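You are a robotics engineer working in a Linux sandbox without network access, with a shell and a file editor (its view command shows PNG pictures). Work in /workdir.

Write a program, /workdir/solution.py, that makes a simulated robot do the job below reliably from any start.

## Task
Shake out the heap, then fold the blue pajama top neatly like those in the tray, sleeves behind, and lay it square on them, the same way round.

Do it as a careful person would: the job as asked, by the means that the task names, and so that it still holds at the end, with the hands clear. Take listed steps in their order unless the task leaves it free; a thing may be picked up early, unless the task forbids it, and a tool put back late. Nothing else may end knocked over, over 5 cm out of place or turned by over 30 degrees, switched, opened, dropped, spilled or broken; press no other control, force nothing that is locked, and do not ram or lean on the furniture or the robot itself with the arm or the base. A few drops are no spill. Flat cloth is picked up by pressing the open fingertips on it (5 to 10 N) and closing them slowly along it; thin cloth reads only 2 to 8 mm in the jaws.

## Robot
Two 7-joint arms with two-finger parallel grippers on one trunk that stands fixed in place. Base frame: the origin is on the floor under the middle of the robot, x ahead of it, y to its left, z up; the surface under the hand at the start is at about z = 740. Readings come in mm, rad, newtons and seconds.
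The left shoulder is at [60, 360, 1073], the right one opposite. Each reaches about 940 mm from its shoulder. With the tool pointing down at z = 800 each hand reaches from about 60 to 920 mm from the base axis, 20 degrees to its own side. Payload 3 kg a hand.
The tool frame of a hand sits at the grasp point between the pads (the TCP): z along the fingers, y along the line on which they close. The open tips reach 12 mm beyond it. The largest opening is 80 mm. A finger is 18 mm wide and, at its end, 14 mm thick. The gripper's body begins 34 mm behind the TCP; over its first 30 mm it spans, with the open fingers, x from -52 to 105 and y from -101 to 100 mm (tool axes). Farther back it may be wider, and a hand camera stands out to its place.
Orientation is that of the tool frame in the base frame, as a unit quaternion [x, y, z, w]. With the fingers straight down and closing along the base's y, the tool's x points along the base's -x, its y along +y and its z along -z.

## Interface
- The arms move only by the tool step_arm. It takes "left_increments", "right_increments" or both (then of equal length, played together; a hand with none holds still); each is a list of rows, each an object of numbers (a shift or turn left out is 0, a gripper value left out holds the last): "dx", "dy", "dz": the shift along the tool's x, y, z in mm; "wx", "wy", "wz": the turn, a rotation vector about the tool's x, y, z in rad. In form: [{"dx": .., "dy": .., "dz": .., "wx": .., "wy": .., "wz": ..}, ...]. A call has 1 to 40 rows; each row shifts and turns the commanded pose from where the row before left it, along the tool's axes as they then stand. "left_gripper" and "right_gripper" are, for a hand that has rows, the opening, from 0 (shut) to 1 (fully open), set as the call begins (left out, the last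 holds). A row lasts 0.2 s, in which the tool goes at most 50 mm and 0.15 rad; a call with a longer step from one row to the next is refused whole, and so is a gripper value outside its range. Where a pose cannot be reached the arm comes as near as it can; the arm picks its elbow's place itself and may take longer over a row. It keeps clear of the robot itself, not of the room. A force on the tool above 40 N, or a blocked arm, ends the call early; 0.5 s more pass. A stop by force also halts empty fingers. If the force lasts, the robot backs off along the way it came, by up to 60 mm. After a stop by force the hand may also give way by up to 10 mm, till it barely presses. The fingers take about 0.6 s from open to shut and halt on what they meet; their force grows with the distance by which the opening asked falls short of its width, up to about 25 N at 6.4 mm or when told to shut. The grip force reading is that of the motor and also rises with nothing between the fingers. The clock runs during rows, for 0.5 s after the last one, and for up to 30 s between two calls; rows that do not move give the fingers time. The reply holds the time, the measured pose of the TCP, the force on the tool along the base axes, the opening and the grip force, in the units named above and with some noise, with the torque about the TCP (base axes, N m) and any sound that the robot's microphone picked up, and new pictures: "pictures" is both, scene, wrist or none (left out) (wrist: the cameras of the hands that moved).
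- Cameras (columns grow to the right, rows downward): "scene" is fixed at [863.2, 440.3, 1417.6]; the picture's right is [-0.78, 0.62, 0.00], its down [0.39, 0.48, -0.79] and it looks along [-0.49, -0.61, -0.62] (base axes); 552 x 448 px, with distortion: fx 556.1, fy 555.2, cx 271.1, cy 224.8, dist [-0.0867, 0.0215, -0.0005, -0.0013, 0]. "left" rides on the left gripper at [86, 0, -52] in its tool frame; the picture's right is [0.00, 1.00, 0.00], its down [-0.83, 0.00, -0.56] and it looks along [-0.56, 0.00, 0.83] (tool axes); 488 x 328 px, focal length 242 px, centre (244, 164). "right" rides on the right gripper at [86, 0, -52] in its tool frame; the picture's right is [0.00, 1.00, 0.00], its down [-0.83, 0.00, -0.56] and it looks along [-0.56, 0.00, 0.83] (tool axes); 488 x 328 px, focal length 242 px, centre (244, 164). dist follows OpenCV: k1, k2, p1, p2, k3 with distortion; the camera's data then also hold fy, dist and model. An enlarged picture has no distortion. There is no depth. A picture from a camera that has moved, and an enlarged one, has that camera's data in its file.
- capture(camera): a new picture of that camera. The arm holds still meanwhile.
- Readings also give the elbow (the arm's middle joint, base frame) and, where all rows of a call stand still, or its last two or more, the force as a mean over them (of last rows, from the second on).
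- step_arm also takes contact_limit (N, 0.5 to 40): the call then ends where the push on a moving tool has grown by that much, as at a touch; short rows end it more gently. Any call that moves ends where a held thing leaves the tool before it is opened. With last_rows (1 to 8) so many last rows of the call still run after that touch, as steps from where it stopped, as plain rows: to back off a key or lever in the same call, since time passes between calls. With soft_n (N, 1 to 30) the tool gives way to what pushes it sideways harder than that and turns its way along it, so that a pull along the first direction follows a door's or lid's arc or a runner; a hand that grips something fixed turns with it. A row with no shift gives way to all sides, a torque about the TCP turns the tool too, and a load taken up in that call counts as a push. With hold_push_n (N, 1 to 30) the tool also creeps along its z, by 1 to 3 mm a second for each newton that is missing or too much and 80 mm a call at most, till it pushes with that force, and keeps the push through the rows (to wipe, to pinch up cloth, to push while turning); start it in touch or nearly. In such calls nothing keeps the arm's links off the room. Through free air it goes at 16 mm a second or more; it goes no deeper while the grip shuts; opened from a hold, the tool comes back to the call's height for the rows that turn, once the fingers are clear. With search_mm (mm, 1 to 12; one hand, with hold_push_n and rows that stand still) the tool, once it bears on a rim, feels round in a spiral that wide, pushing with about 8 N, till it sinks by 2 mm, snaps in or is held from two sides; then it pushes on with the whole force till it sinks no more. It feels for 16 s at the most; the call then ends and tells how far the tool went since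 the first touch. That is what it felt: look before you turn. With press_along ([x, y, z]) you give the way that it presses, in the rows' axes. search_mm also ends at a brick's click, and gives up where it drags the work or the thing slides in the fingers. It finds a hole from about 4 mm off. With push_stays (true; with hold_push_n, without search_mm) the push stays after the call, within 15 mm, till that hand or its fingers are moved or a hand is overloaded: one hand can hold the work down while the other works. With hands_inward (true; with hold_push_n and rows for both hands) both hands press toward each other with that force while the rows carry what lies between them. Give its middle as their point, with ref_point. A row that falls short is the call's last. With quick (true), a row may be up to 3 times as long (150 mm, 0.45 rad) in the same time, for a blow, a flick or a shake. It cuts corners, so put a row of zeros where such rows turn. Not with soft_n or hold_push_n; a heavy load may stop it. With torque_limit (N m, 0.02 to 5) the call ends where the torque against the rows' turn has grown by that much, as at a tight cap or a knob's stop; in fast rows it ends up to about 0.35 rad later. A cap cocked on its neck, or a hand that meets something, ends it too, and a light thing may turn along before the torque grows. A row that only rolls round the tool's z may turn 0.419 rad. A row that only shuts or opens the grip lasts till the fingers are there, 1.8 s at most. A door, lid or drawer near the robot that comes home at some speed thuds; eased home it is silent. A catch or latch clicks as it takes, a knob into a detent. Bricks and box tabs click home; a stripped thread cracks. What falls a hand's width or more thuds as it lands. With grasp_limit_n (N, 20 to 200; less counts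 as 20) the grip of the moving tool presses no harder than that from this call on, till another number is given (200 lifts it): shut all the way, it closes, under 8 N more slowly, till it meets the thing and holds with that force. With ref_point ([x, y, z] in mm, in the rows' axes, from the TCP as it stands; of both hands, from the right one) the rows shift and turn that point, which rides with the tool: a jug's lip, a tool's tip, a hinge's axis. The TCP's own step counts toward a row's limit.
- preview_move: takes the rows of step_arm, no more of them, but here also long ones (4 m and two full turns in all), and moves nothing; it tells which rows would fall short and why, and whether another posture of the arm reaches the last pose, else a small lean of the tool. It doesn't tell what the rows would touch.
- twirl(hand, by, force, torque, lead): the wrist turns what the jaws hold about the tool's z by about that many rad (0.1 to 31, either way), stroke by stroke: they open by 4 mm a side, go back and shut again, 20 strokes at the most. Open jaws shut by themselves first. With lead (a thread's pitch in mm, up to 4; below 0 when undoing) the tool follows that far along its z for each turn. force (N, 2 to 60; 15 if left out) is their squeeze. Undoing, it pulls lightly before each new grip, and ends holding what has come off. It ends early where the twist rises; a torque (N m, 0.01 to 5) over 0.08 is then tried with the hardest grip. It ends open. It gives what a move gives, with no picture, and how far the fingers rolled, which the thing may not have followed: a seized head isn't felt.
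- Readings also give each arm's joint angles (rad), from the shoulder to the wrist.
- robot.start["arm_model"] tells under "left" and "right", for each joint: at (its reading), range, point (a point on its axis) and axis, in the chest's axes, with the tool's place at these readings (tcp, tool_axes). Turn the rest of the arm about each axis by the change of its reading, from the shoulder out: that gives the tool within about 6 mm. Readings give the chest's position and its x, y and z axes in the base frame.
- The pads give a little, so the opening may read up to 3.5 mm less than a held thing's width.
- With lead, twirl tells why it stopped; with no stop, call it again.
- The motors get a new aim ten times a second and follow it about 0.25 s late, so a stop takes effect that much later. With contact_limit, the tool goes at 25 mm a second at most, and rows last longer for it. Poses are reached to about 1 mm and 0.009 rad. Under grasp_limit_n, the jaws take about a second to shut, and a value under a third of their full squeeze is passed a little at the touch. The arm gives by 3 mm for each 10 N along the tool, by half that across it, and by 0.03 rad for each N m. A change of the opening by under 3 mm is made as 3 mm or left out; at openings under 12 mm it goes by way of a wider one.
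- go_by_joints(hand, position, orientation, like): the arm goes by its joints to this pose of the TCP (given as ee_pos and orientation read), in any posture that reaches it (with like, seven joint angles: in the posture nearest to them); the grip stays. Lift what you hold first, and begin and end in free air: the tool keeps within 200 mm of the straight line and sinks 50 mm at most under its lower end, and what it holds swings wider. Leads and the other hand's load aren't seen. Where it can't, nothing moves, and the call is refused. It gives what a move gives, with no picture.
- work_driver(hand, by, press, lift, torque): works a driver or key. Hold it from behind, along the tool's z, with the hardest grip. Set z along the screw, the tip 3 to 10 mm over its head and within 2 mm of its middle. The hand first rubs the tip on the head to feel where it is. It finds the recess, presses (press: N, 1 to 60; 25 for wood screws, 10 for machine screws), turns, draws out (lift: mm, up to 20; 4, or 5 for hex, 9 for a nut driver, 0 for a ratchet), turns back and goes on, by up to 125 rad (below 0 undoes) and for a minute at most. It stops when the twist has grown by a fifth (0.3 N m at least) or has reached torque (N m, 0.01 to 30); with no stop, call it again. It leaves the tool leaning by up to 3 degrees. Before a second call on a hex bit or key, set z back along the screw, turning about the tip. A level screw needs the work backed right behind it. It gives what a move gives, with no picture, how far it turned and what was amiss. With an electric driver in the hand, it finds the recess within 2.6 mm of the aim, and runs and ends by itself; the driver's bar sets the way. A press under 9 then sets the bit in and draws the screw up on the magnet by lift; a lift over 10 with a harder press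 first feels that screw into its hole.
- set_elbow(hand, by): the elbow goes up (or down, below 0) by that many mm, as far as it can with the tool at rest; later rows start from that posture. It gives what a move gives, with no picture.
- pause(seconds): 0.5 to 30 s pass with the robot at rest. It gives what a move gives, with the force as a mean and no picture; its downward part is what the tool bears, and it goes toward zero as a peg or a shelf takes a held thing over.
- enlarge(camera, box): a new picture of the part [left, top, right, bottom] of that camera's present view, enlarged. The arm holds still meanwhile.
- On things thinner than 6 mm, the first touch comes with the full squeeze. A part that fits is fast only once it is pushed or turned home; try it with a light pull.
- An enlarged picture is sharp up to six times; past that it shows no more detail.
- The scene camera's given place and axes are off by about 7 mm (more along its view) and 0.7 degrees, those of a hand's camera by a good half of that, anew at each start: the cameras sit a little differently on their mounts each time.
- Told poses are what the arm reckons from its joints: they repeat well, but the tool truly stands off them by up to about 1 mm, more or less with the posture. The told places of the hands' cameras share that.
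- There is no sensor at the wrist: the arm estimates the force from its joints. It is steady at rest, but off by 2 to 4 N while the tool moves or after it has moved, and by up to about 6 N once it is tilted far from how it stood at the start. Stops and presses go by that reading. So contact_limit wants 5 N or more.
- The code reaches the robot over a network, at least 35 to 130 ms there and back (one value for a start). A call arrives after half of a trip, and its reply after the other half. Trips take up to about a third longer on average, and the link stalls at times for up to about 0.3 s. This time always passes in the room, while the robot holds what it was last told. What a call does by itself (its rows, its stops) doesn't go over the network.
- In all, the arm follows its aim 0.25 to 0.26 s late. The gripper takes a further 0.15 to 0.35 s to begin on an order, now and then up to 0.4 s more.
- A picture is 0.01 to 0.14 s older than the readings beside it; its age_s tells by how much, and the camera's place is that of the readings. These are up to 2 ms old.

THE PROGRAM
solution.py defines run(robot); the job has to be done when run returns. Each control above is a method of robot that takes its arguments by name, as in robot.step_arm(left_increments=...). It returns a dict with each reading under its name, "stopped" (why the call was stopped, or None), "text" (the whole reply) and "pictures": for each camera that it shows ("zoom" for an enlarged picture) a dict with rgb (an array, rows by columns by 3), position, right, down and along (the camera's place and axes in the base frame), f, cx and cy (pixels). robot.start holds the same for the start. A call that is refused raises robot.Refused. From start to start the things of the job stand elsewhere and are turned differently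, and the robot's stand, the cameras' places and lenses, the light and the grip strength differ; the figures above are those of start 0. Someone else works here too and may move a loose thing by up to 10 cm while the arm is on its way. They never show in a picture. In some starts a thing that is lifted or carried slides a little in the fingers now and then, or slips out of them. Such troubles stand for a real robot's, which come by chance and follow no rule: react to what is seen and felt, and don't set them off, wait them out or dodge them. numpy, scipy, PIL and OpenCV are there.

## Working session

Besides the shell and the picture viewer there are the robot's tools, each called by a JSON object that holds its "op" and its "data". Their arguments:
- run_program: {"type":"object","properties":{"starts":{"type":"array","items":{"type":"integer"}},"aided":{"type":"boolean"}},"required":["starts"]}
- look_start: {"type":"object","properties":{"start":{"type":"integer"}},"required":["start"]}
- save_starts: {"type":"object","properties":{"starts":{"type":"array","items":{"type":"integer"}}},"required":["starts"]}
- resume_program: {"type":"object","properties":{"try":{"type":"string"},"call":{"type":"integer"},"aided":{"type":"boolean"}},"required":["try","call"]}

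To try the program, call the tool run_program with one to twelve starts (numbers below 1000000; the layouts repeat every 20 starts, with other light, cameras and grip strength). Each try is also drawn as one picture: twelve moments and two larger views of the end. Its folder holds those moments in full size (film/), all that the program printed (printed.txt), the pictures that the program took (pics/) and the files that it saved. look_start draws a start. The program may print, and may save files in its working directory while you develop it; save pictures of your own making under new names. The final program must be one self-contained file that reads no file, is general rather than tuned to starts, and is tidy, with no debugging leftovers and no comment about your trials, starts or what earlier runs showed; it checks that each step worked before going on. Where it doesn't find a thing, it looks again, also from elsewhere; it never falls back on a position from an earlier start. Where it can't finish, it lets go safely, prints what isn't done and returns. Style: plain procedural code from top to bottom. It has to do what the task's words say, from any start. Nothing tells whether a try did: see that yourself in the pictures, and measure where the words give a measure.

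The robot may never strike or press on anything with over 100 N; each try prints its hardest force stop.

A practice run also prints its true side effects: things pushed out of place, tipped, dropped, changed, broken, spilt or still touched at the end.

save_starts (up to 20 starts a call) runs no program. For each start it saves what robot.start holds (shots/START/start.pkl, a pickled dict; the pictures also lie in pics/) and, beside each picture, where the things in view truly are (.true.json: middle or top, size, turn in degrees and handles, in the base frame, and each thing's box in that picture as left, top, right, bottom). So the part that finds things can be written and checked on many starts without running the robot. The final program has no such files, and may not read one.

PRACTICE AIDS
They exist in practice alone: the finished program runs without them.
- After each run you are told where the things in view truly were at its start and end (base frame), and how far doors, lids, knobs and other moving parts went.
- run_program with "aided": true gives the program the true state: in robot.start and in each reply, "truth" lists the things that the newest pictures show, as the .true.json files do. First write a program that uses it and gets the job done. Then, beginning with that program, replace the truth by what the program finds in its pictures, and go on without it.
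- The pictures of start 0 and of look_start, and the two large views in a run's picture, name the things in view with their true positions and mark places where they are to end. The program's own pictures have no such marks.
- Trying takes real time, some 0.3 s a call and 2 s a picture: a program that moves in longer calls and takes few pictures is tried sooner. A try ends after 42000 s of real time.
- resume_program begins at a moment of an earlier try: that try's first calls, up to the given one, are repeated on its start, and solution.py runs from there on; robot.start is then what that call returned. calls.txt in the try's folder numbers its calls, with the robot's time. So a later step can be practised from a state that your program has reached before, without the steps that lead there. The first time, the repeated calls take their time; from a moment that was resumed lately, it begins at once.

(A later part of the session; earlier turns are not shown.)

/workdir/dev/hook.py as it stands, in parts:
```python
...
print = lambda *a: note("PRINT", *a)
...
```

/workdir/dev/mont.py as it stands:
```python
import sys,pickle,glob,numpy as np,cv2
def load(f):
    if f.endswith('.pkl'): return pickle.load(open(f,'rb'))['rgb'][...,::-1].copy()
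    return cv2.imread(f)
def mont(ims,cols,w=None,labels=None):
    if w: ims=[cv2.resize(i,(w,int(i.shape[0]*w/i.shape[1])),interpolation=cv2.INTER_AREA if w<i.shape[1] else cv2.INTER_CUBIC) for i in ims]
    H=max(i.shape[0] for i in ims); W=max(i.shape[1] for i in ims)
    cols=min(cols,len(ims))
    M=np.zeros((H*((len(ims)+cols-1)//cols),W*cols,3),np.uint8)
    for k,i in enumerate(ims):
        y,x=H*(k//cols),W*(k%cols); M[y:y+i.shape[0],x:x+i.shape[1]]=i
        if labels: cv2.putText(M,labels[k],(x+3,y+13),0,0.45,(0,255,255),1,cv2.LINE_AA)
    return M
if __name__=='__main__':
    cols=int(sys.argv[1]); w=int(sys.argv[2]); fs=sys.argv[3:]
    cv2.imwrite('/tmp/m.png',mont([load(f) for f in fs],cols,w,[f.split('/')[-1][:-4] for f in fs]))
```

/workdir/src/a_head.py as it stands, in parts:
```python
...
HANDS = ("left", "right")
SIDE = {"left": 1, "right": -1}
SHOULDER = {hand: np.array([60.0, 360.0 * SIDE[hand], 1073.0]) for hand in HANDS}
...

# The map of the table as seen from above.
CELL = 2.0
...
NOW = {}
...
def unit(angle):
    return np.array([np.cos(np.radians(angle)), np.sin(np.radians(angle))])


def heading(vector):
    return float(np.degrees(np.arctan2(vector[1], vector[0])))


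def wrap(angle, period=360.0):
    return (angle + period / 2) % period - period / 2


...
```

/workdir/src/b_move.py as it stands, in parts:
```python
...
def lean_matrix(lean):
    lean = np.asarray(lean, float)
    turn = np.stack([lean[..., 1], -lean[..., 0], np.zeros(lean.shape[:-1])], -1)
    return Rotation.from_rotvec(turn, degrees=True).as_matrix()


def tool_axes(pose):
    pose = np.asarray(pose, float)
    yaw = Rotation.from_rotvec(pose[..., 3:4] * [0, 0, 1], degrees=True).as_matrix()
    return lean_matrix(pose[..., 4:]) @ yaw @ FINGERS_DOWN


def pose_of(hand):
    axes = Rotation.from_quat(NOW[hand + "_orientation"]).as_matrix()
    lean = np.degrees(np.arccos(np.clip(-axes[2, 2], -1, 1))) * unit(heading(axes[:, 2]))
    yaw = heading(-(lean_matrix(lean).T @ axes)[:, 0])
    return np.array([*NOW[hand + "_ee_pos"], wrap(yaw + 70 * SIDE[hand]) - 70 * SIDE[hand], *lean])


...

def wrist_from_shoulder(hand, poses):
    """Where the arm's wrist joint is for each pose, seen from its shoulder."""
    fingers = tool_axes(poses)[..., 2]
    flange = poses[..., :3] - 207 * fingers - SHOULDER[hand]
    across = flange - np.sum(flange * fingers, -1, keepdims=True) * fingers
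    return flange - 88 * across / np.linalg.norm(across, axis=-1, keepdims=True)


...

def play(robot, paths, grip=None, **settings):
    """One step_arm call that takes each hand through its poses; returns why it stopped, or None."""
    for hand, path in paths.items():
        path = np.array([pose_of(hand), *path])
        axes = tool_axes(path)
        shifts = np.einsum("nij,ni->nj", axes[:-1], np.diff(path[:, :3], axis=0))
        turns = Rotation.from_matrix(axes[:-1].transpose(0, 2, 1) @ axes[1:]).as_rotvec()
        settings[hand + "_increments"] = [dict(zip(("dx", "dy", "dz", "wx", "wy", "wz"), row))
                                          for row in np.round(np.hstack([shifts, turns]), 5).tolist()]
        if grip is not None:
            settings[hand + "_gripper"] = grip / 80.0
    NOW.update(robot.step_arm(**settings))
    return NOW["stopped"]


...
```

View /tmp/m.png

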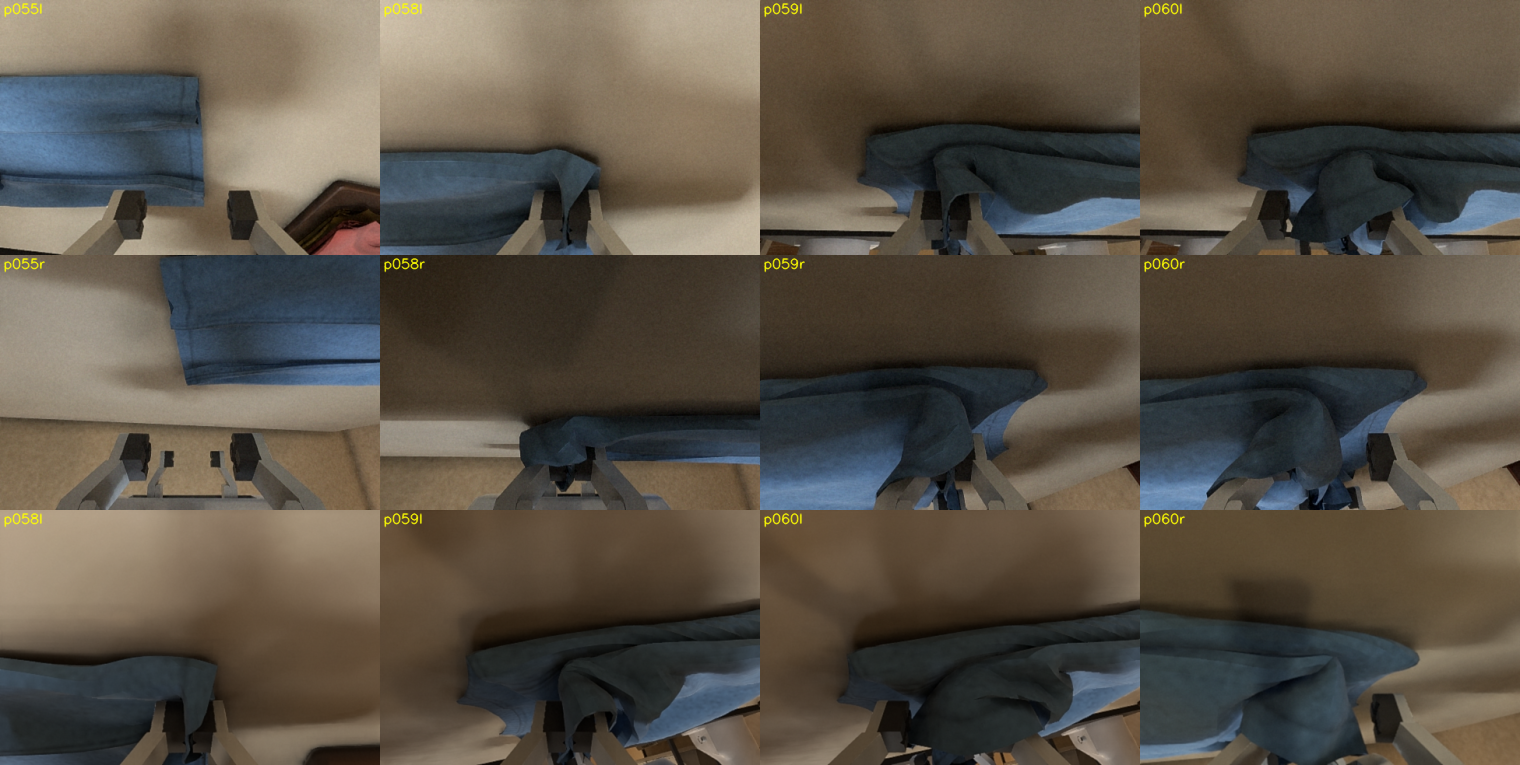

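```bash
cd /workdir; cat > dev/kin.py <<'E'
import pickle,re,glob,numpy as np
from scipy.spatial.transform import Rotation as Rt
AM=pickle.load(open('/workdir/shots/0/start.pkl','rb'))['arm_model']
def fk(hand,q):
    m=AM[hand]; P=np.array(m['point']+[m['tcp']],float); A=np.array(m['axis']+m['tool_axes'],float)
    for i in range(7):
        R=Rt.from_rotvec(A[i]*(q[i]-m['at'][i])).as_matrix()
        P[i+1:]=P[i]+(P[i+1:]-P[i])@R.T; A[i+1:]=A[i+1:]@R.T
    return P+[0,0,1073],A
def records(pat):
    for f in sorted(glob.glob(pat+'/trace.txt')):
        for blk in re.split(r'\n(?=#)',open(f).read()):
            m=re.findall(r'^\s+[lr] (\[.*?\]) F.* q(\[.*?\]) el',blk,re.M)
            if len(m)==2: yield f.split('/')[-2],blk,[(np.array(eval(a)),np.array(eval(b))) for a,b in m]
E
python3 - <<'E'
exec(open('/workdir/dev/kin.py').read())
from scipy.spatial.distance import cdist
HB=np.array([[0,-72,-64,34],[0,72,-64,34],[0,-30,-66,36],[0,30,-66,36],[84,0,-55,26],[62,0,-122,26],[0,0,-135,50],[0,0,-195,52],[0,0,-242,52]],float)
def balls(h,pos,q,sg):
    P,A=fk(h,q); P[4:]+=pos-P[7]; T=A[7:]
    f=-A[4]*(1 if h=='left' else -1); W=P[4]; y=A[5]*sg
    return np.vstack([np.c_[P[7]+HB[:,:3]@T,HB[:,3]],np.r_[W,52],np.r_[W+80*y,55],np.r_[W+80*y-100*f,35],np.r_[W+50*y-180*f,50],np.r_[W-240*f,60],np.r_[P[3],100]])
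for sg in(1,-1):
    out=[]
    for d,blk,r in records('/workdir/runs/00[789]*'):
        L,R=[balls(h,*x,sg) for h,x in zip(('left','right'),r)]
        C=cdist(L[:,:3],R[:,:3])-L[:,3:]-R[:,3]; i,j=np.unravel_index(C.argmin(),C.shape)
        out.append((round(C.min()),int(i),int(j),d[2:].replace('start',''),blk.split()[0],'MEET' if 'other arm' in blk else ''))
    out.sort(); print(sg,[o for n,o in enumerate(out) if n<12 or o[5]])
E
grep -A3 -E "^#(54|65) " runs/009_start{3,2}/trace.txt | grep -o "top_z:[0-9]*"; grep -A3 -E "^#(68|79) " runs/009_start8/trace.txt | grep -o "top_z:[0-9]*"
```

```text
1 [(-21, 7, 11, '8_8', '#29', 'MEET'), (-6, 7, 11, '8_8', '#28', 'MEET'), (-4, 8, 11, '8_8', '#27', ''), (-2, 14, 1, '9_19', '#28', 'MEET'), (4, 14, 1, '9_8', '#29', ''), (6, 13, 7, '9_4', '#68', ''), (7, 7, 10, '9_2', '#8', ''), (9, 7, 10, '9_2', '#11', ''), (10, 7, 10, '9_2', '#10', ''), (11, 7, 10, '9_2', '#9', ''), (19, 13, 8, '8_16', '#28', ''), (20, 7, 10, '8_2', '#11', ''), (33, 0, 2, '9_16', '#56', 'MEET'), (46, 9, 0, '9_4', '#73', 'MEET')]
-1 [(-52, 10, 10, '9_2', '#56', ''), (-33, 10, 10, '9_2', '#55', ''), (-32, 10, 10, '9_2', '#58', ''), (-31, 10, 10, '9_2', '#57', ''), (-28, 12, 7, '9_4', '#68', ''), (-24, 12, 7, '9_4', '#69', ''), (-22, 11, 7, '8_16', '#40', ''), (-20, 11, 7, '8_4', '#26', ''), (-19, 11, 8, '8_3', '#39', ''), (-15, 10, 10, '9_2', '#59', ''), (-15, 10, 10, '9_2', '#60', ''), (-15, 10, 10, '9_3', '#55', ''), (-2, 14, 1, '9_19', '#28', 'MEET'), (13, 10, 0, '9_4', '#73', 'MEET'), (16, 10, 6, '9_16', '#56', 'MEET'), (46, 8, 13, '8_8', '#29', 'MEET'), (63, 7, 13, '8_8', '#28', 'MEET')]
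top_z:777
top_z:785
top_z:774
top_z:787
```

```bash
cd /workdir; cat > /tmp/t.py <<'E'
exec(open('/workdir/src/a_head.py').read()); exec(open('/workdir/src/b_move.py').read()); exec(open('/workdir/dev/kin.py').read())
def normed(v): return v/np.linalg.norm(v,axis=-1,keepdims=True)
def shape(hand,poses,kap,its):
    fingers=tool_axes(poses)[...,2]
    flange=poses[...,:3]-207*fingers-SHOULDER[hand]
    left=normed(np.cross([0,0,1],flange)); axle=left
    for _ in range(its):
        wrist=flange-88*normed(np.cross(fingers,axle))
        reach=np.linalg.norm(wrist,axis=-1,keepdims=True)
        bend=np.arccos(np.clip((reach**2+393**2-327**2)/(2*393*reach),-1,1))+0.21
        left=normed(np.cross([0,0,1],wrist))
        fore=(np.cos(bend)*wrist+np.sin(bend)*np.cross(left,wrist))/reach
        axle=np.cross(fore,fingers)+kap*left
    return wrist+SHOULDER[hand],np.sum(np.cross(fore,fingers)*left,-1),np.sum(fingers*left,-1)
D={h:[] for h in HANDS}; seen=set()
for d,blk,r in records('/workdir/runs/00[789]*'):
    for h,(pos,q) in zip(HANDS,r):
        if (h,tuple(q)) in seen: continue
        seen.add((h,tuple(q)))
        Pp,A=fk(h,q); NOW[h+'_orientation']=Rotation.from_matrix(A[7:].T).as_quat(); NOW[h+'_ee_pos']=Pp[7]
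        D[h].append(np.r_[pose_of(h),Pp[4],Pp[3],q])
for h in HANDS:
    X=np.array(D[h]); X=X[np.abs(X[:,14])<1.5]
    for kap in(0.1,.2,.3,.5,1,100):
        e=np.linalg.norm(shape(h,X[:,:6],kap,2)[0]-X[:,6:9],axis=1); print(h,len(X),kap,np.percentile(e,[50,90,97,100]).round())
    W,s6,lat=shape(h,X[:,:6],.3,2); w=X[:,6:9]-SHOULDER[h]; off=np.sum((X[:,9:12]-SHOULDER[h])*normed(np.cross([0,0,1],w)),1)
    for lo,hi in((-1,0),(0,.2),(.2,.4),(.4,.6),(.6,1)):
        for a,b in((0,.15),(.15,.35),(.35,1)):
            m=(s6>=lo)&(s6<hi)&(abs(lat)>=a)&(abs(lat)<b)
            if m.any(): print('  s6',lo,'lat',a,m.sum(),'elbow off',np.percentile(abs(off[m]),[50,100]).round(),'q5',np.percentile(abs(X[m,16]),[50,100]).round(1))
E
python3 /tmp/t.py
```

```text
left 570 0.1 [  9.  33.  54. 161.]
left 570 0.2 [  9.  33.  51. 106.]
left 570 0.3 [ 9. 34. 50. 93.]
left 570 0.5 [ 8. 35. 51. 86.]
left 570 1 [ 8. 35. 52. 84.]
left 570 100 [10. 36. 53. 94.]
  s6 -1 lat 0 34 elbow off [  7. 106.] q5 [0.6 1.5]
  s6 0 lat 0 48 elbow off [26. 82.] q5 [0.6 1.2]
  s6 0 lat 0.15 2 elbow off [35. 37.] q5 [0.2 0.2]
  s6 0.2 lat 0 87 elbow off [18. 93.] q5 [0.2 1. ]
  s6 0.2 lat 0.15 2 elbow off [28. 32.] q5 [0.2 0.2]
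  s6 0.4 lat 0 88 elbow off [ 17. 114.] q5 [0.2 0.9]
  s6 0.4 lat 0.15 1 elbow off [24. 24.] q5 [0.1 0.1]
  s6 0.6 lat 0 264 elbow off [ 17. 249.] q5 [0.1 0.8]
  s6 0.6 lat 0.15 34 elbow off [ 24. 155.] q5 [0.1 0.6]
  s6 0.6 lat 0.35 10 elbow off [27. 98.] q5 [0.4 0.6]
right 609 0.1 [ 11.  30.  44. 176.]
right 609 0.2 [ 12.  30.  44. 176.]
right 609 0.3 [ 11.  30.  43. 174.]
right 609 0.5 [ 11.  31.  45. 162.]
right 609 1 [ 11.  32.  46. 140.]
right 609 100 [ 12.  32.  47. 169.]
  s6 -1 lat 0 16 elbow off [  0. 201.] q5 [0.4 2.4]
  s6 -1 lat 0.15 7 elbow off [19. 87.] q5 [0.8 2.7]
  s6 0 lat 0 57 elbow off [ 25. 271.] q5 [0.5 2.1]
  s6 0 lat 0.15 2 elbow off [ 72. 107.] q5 [0.2 0.3]
  s6 0.2 lat 0 92 elbow off [ 22. 141.] q5 [0.2 1.4]
  s6 0.2 lat 0.15 2 elbow off [51. 57.] q5 [0.1 0.2]
  s6 0.4 lat 0 107 elbow off [30. 92.] q5 [0.2 0.8]
  s6 0.4 lat 0.15 9 elbow off [32. 54.] q5 [0.5 0.7]
  s6 0.6 lat 0 293 elbow off [ 24. 171.] q5 [0.1 0.7]
  s6 0.6 lat 0.15 23 elbow off [20. 60.] q5 [0.1 0.6]
  s6 0.6 lat 0.35 1 elbow off [46. 46.] q5 [0.3 0.3]
```

```bash
cd /workdir/runs; for r in 009_start4 008_start4; do awk '/^#(11|12|13|14|15|16) /{p=1} /^#17 /{p=0} p' $r/trace.txt | sed -E 's/ q\[.*//; s/ corners:\[\[[^T]*$//' | cut -c1-150; done; cat 00[789]*/trace.txt | grep -E "^\s+! " | sed -E 's/[0-9.-]+/N/g' | cut -c1-110 | sort | uniq -c | sort -rn | head -20
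```

```text
#11 t19.9 r74 step_arm 1 {hold_push_n:7 pictures:both left_gripper:0 right_gripper:0} stop=None
    l [636.6, 74.9, 756.2] F[-0.90 1.70 6] gap 5.3 28.2
    r [763.9, -78.3, 755.9] F[0.80 4 10] gap 5.1 27.8
    T {own_corners:[[616 -4 741] [688 5 741] [760 -78 748] [635 77 747]] neck:[782 -14 745] lies_open:0.18 top_z:847
#12 t23.0 r124 step_arm 11 {left_gripper:0 right_gripper:0} stop=None
    l [559.2, 94.3, 1115.6] F[3 2.10 -0.70] gap 5.3 28.3
    r [560.5, -94.0, 1115.6] F[-1.80 0.50 -0.10] gap 4.8 27.7
    T {own_corners:[[546 73 836] [568 -57 909] [560 -88 1109] [560 99 1107]] neck:[630 -23 961] lies_open:0.17 top_z:1126
#13 t24.7 r146 step_arm 21 {contact_limit:5} stop=stopped in row 3 (right hand): the force on the tool changed by as much as was asked; the commanded 
    l [560.2, 110.2, 1116.5] F[-0.80 1.90 -0.40] gap 5.3 28.0
    r [561.2, -110.1, 1116.4] F[-0.30 0.50 -2.00] gap 4.8 28.5
    ! stopped in row 3 (right hand): the force on the tool changed by as much as was asked; the commanded pose now lies on the row's line, as far alon
    T {own_corners:[[573 136 838] [550 -42 852] [560 -104 1110] [560 115 1108]] neck:[628 -24 967] lies_open:0.18 top_z:1127
#14 t25.6 r159 step_arm 1 {} stop=None
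    l [560.0, 105.5, 1119.4] F[-0.80 0.60 -1.90] gap 5.3 28.3
    r [559.6, -105.5, 1120.5] F[-0.50 1.00 -2.70] gap 4.8 27.4
    T {own_corners:[[560 120 837] [552 -52 854] [559 -99 1114] [560 111 1111]] neck:[626 -28 969] lies_open:0.17 top_z:1131
#15 t27.7 r190 step_arm 7 {quick:True pictures:both} stop=None
    l [561.3, 105.4, 1118.6] F[1.00 0.60 -4] gap 5.3 28.2
    r [560.8, -106.4, 1118.9] F[-0.80 1.30 -2.30] gap 4.8 27.8
    T {own_corners:[[536 118 834] [543 -95 830] [560 -100 1113] [561 111 1110]] neck:[609 -16 955] lies_open:0.14 top_z:1130
#16 t31.6 r243 step_arm 16 {} stop=None
    l [372.2, 95.7, 766.5] F[1.80 0.20 -1.00] gap 5.1 27.7
    r [372.3, -95.6, 766.2] F[1.20 1.30 -0.50] gap 4.8 28.4
    T {own_corners:[[602 146 742] [637 -105 747] [372 -89 760] [372 100 758]] neck:[525 -34 761] lies_open:0.45 top_z:794
#11 t19.2 r78 step_arm 1 {hold_push_n:7 pictures:both left_gripper:0 right_gripper:0} stop=None
    l [636.5, 76.8, 756.0] F[0.70 1.10 7] gap 5.3 28.3
    r [763.4, -77.1, 756.1] F[0.20 0.70 7] gap 5.1 27.9
    T {own_corners:[[616 -3 741] [688 5 741] [760 -77 748] [635 79 747]] neck:[782 -14 746] lies_open:0.18 top_z:847
#12 t22.9 r141 step_arm 11 {left_gripper:0 right_gripper:0} stop=None
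    l [561.4, 94.9, 1116.2] F[0.80 -0.90 -0.80] gap 5.1 28.1
    r [559.4, -94.3, 1114.8] F[-1.80 2.90 -2.60] gap 4.8 28.5
    T {own_corners:[[562 101 836] [556 -61 886] [559 -88 1108] [562 99 1107]] neck:[630 -24 960] lies_open:0.16 top_z:1126
#13 t28.6 r220 step_arm 21 {contact_limit:5} stop=stopped in row 13 (right hand): the force on the tool changed by as much as was asked; the commanded
    l [560.8, 210.4, 1118.1] F[0.70 -2.20 -0.80] gap 5.1 28.4
    r [559.0, -210.2, 1118.0] F[-1.40 3 -1.30] gap 4.8 28.5
    ! stopped in row 13 (right hand): the force on the tool changed by as much as was asked; the commanded pose now lies on the row's line, as far alo
    T {own_corners:[[550 153 843] [550 -142 864] [558 -204 1112] [561 215 1109]] neck:[563 14 1007] lies_open:0.13 top_z:1129
#14 t29.4 r230 step_arm 1 {} stop=None
    l [559.5, 205.0, 1120.5] F[2.10 0.60 -2.80] gap 5.1 28.3
    r [560.2, -205.2, 1119.2] F[-0.40 2.40 -0.40] gap 4.8 28.2
    T {own_corners:[[550 154 842] [551 -143 862] [559 -199 1113] [560 210 1112]] neck:[566 14 1003] lies_open:0.13 top_z:1130
#15 t31.4 r259 step_arm 7 {quick:True pictures:both} stop=None
    l [560.5, 205.9, 1120.4] F[2.30 -1.40 -3] gap 5.1 28.2
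    r [560.9, -205.3, 1119.1] F[-0.20 2.20 -1.60] gap 4.8 27.8
    T {own_corners:[[547 161 837] [558 -135 851] [560 -199 1113] [561 211 1112]] neck:[560 16 1001] lies_open:0.13 top_z:1130
#16 t35.4 r313 step_arm 16 {} stop=None
    l [369.2, 194.7, 765.9] F[1.80 1.00 -0.60] gap 5.1 27.7
    r [370.0, -197.4, 765.7] F[-0.60 1.60 0.10] gap 4.8 28.4
    T {own_corners:[[624 173 742] [616 -147 748] [369 -191 759] [369 199 757]] neck:[475 10 746] lies_open:0.60 top_z:777
     15     ! stopped in row N (right hand): the force on the tool changed by as much as was asked; the commanded pose
      9     ! stopped in row N (left hand): the force on the tool changed by as much as was asked; the commanded pose 
      7     ! the left wrist leant on something, up to N N
      4     ! left hand out of reach, approached as far as the arm can: row N (row N: the arm would meet the other arm
      3     ! stops so far: N
      3     ! right hand out of reach, approached as far as the arm can: row N
      2     ! stops so far: N, the hardest at N N
      2     ! right hand out of reach, approached as far as the arm can: row N (row N: joint N, N at its end (N is at 
      2     ! right hand out of reach, approached as far as the arm can: row N (row N: joint N at its end (N is at the
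      2     ! left hand out of reach, approached as far as the arm can: row N
      1     ! the right forearm leant on something, up to N N
      1     ! stopped in row N (right hand): the force on the tool passed its limit at N N (the readings are from afte
      1     ! stopped in row N (right hand): the arm was blocked (forearm on something outside); the commanded pose is
      1     ! stopped in row N (right hand): the arm was blocked (arm near the robot's body); the commanded pose is no
      1     ! stopped in row N (left hand): the arm was blocked (arm near the other arm); the commanded pose is now th
      1     ! right hand out of reach, approached as far as the arm can: row N (row N: the arm would meet the robot's 
      1     ! right hand out of reach, approached as far as the arm can: row N (row N: the arm would meet the other ar
      1     ! left hand out of reach, approached as far as the arm can: row N (row N: joint N at its end (N is at the 
      1     ! hardest press of base, trunk or arm so far: N N
```

```bash
cd /workdir; cp -r src dev/src_009; grep -l "wrist leant" runs/00[789]*/trace.txt; cat dev/ed.py; python3 - <<'E'
exec(open('/workdir/dev/ed.py').read())
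import re
s=open('src/a_head.py').read()
a=s.index('# Balls'); b=s.index('# The map of the table')
s=s[:a]+'''# Balls (x, y, z, radius) that cover a gripper with its camera, in the tool frame; the forearm,
# from the wrist joint back (x) and to the left (y); and the column under a shoulder.
HAND_BALLS = np.array([[0, -72, -64, 34], [0, 72, -64, 34], [0, -30, -66, 36], [0, 30, -66, 36], [84, 0, -55, 26],
                       [62, 0, -122, 26], [0, 0, -135, 50], [0, 0, -195, 52], [0, 0, -242, 52]], float)
FOREARM_BALLS = np.array([[0, 0, 0, 52], [0, 80, 0, 55], [100, 80, 0, 35], [180, 50, 0, 50], [250, 0, 0, 60], [370, 0, 0, 110]], float)
COLUMN_BALLS = np.array([[0, 0, 0, 110], [0, 0, -130, 70], [0, 0, -250, 85]], float)

'''+s[b:]
open('src/a_head.py','w').write(s)
s=open('src/b_move.py').read()
a=s.index('def wrist_from_shoulder'); b=s.index('def play(')
s=s[:a]+'''def normed(vectors):
    return vectors / np.linalg.norm(vectors, axis=-1, keepdims=True)


def beyond(value, limit, scale):
    return (np.maximum((value - limit) / scale, 0)) ** 2


def arm_shape(hand, poses):
    """For each pose, with the elbow up: the balls that cover the arm, and how hard the pose is on its joints."""
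    axes = tool_axes(poses)
    fingers = axes[..., 2]
    flange = poses[:, :3] - 207 * fingers - SHOULDER[hand]
    axle = normed(np.cross([0, 0, 1], flange))
    for _ in range(2):
        offset = normed(np.cross(fingers, axle))
        wrist = flange - 88 * offset
        reach = np.linalg.norm(wrist, axis=1, keepdims=True)
        bend = 0.21 + np.arccos(np.clip((reach ** 2 + 393 ** 2 - 327 ** 2) / (2 * 393 * reach), -1, 0.99))
        left = normed(np.cross([0, 0, 1], wrist))
        forearm = (np.cos(bend) * wrist + np.sin(bend) * np.cross(left, wrist)) / reach
        axle = np.cross(forearm, fingers) + 0.5 * left
    balls = np.hstack([poses[:, None, :3] + HAND_BALLS[:, :3] @ axes.transpose(0, 2, 1),
                       (SHOULDER[hand] + wrist)[:, None] + FOREARM_BALLS[:, :2] @ np.stack([-forearm, normed(axle)], 1)])
    wind = np.degrees(np.arctan2(-np.sum(offset * axes[..., 1], 1), -np.sum(offset * axes[..., 0], 1)))
    rough = poses[:, 3] - np.degrees(np.arctan2(wrist[:, 1], wrist[:, 0]))
    wind = SIDE[hand] * (rough + wrap(wind - rough))
    straight = 1.2 * np.abs(np.sum(fingers * left, 1)) - np.sum(np.cross(forearm, fingers) * left, 1)
    return balls, np.stack([beyond(reach[:, 0], 650, 25), beyond(np.linalg.norm(wrist[:, :2], axis=1), 275, -25),
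                            beyond(np.abs(wind + 45), 115, 18), beyond(straight, -0.15, 0.22)], 1)


def awkwardness(pairs, floor):
    """For each pair of poses: measures of how near the arms come to their limits, each other and the floor."""
    (left, left_strain), (right, right_strain) = (arm_shape(hand, pairs[:, i]) for i, hand in enumerate(HANDS))
    radii = np.r_[HAND_BALLS[:, 3], FOREARM_BALLS[:, 3]]
    measures = [left_strain, right_strain,
                beyond((np.linalg.norm(left[:, :, None] - right[:, None], axis=-1) - radii).min(2) - radii, 75, -18)]
    for balls, other in ((left, "right"), (right, "left")):
        column = np.linalg.norm(balls[:, :, None] - SHOULDER[other] - COLUMN_BALLS[:, :3], axis=-1) - COLUMN_BALLS[:, 3]
        measures += [beyond((column.min(2) - radii).min(1), 70, -18), beyond((balls[..., 2] - radii).min(1), floor + 10, -8)]
    return np.column_stack(measures)


def plan_course(places, closing, slack):
    """Poses for both hands that pinch at the first pair of places and take the cloth through the others.

    The fingers close along the heading closing, give or take the slack, and then turn with the line
    between the hands. They lean only as far as reach and room demand. Also returns the worst awkwardness.
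    """
    places = np.asarray(places, float)
    count = len(places)
    turns = np.unwrap([heading(left - right) for left, right in places], period=360)
    floor = np.minimum(places[:, :, 2].min(1), places[count // 2:, :, 2].min())
    level = np.r_[1, np.zeros(count - 1)][:, None]

    def pairs_of(values):
        yaws = values[:, None, :2, None] + (turns - turns[0])[:, None, None]
        leans = values[:, 2:].reshape(-1, count, 2, 2)
        return np.concatenate([np.broadcast_to(places, (len(values), count, 2, 3)), yaws, leans], -1)

    def faults(values):
        pairs = pairs_of(values)
        yaws, leans = pairs[..., 3], pairs[..., 4:]
        roll = np.sum(leans * np.moveaxis(unit(yaws + 90), 0, -1), -1)
        parts = [awkwardness(pairs.reshape(-1, 2, 6), np.tile(floor, len(values))), leans / (45 - 25 * level[..., None]),
                 np.diff(leans, axis=1) / 15, roll * level / 0.5, wrap(yaws[:, 0] + 90 - closing, 180) / slack]
        return np.hstack([part.reshape(len(values), -1) for part in parts])

    def slopes(values):
        both = faults(values + 0.05 * np.eye(len(values) + 1, len(values)))
        return (both[:-1] - both[-1]).T / 0.05

    choices = [wrap(closing + np.array([90, 270]) + 70 * SIDE[hand]) - 70 * SIDE[hand] for hand in HANDS]
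    fits = [optimize.least_squares(lambda values: faults(values[None])[0], np.r_[left, right, [0, -15, 0, 15] * count],
                                   slopes, ftol=0.003, max_nfev=40, x_scale=10.0) for left in choices[0] for right in choices[1]]
    pairs = pairs_of(min(fits, key=lambda fit: fit.cost).x[None])[0]
    return [dict(zip(HANDS, pair)) for pair in pairs], awkwardness(pairs, floor).max()


'''+s[b:]
s=s.replace('''    return Rotation.from_rotvec(turn, degrees=True).as_matrix()''','''    return Rotation.from_rotvec(turn, degrees=True).as_matrix()''')
open('src/b_move.py','w').write(s)
E
cat dev/dry.py
```

```text
runs/009_start8/trace.txt
def rep(f,a,b,n=1):
    f='/workdir/src/'+f; s=open(f).read(); assert s.count(a)>=1 and (n==0 or s.count(a)==n),(f,a,s.count(a)); open(f,'w').write(s.replace(a,b))
def fn(f,name,new):
    import re
    f='/workdir/src/'+f; s=open(f).read(); m=re.search(r'^def %s\(.*?(?=^def |^# ---|\Z)'%name,s,re.S|re.M); assert m,name
    open(f,'w').write(s[:m.start()]+(new.strip('\n')+'\n\n\n' if new.strip() else '')+s[m.end():])
import os; os.chdir('/tmp')
exec(open('/workdir/solution.py').read())
import builtins,glob
VERB=[0]
def note(*a):
    if VERB[0]: builtins.print(" ".join(_f(x) for x in a))
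NOW.update(pickle.load(open('/workdir/shots/0/start.pkl','rb')))
def PIC(d,i):
    p=pickle.load(open(f'/workdir/runs/{d}/p{i}.pkl','rb')); p['rgb']=cv2.imread(f'/workdir/runs/{d}/p{i}.png')[...,::-1].copy(); return p
class R:
    def step_arm(s,**kw):
        o={'stopped':None}
        for h in HANDS:
            p=np.array(NOW[h+'_ee_pos']); A=Rotation.from_quat(NOW[h+'_orientation']).as_matrix()
            rows=kw.get(h+'_increments',[]); assert len(rows)<=40
            for r in rows:
                v=list(r.values()); assert kw.get('quick') or (np.linalg.norm(v[:3])<=50 and np.linalg.norm(v[3:])<=.15),v
                p=p+A@v[:3]; A=A@Rotation.from_rotvec(v[3:]).as_matrix()
            o[h+'_ee_pos']=p; o[h+'_orientation']=Rotation.from_matrix(A).as_quat()
        NOW.update(o); note('   ',[(pose_of(h),strain(h,pose_of(h))) for h in HANDS])
        return o
    def capture(s,**k): pass
```

```bash
cd /workdir; grep -B3 -m1 "wrist leant" runs/009_start8/trace.txt | cut -c1-170; cd runs; python3 ../dev/mont.py 5 305 009_start{8,3,16,2,19}/p004l.png 009_start{8,3,16,2,19}/p001r.png 009_start{0,4,7,12,14}/p004l.png 009_start{0,4,7,12,14}/p001r.png
```

```text
#80 t180.6 r1644 step_arm 9 {} stop=None
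    l [420.4, 378.5, 1001.3] F[0.10 1.40 0.20] gap 80.0 0.1 q[0.0, -0.4, -0.3, 2.7, 0.4, 1.0, -2.0] el[-1.00 385 1393]
    r [573.8, -80.7, 954.4] F[0 -1.10 -0.10] gap 79.8 0.1 q[0.2, 0.3, 0.3, 2.1, -0.1, 0.8, 0.1] el[208 -302 1358]
    ! the left wrist leant on something, up to 21 N
```

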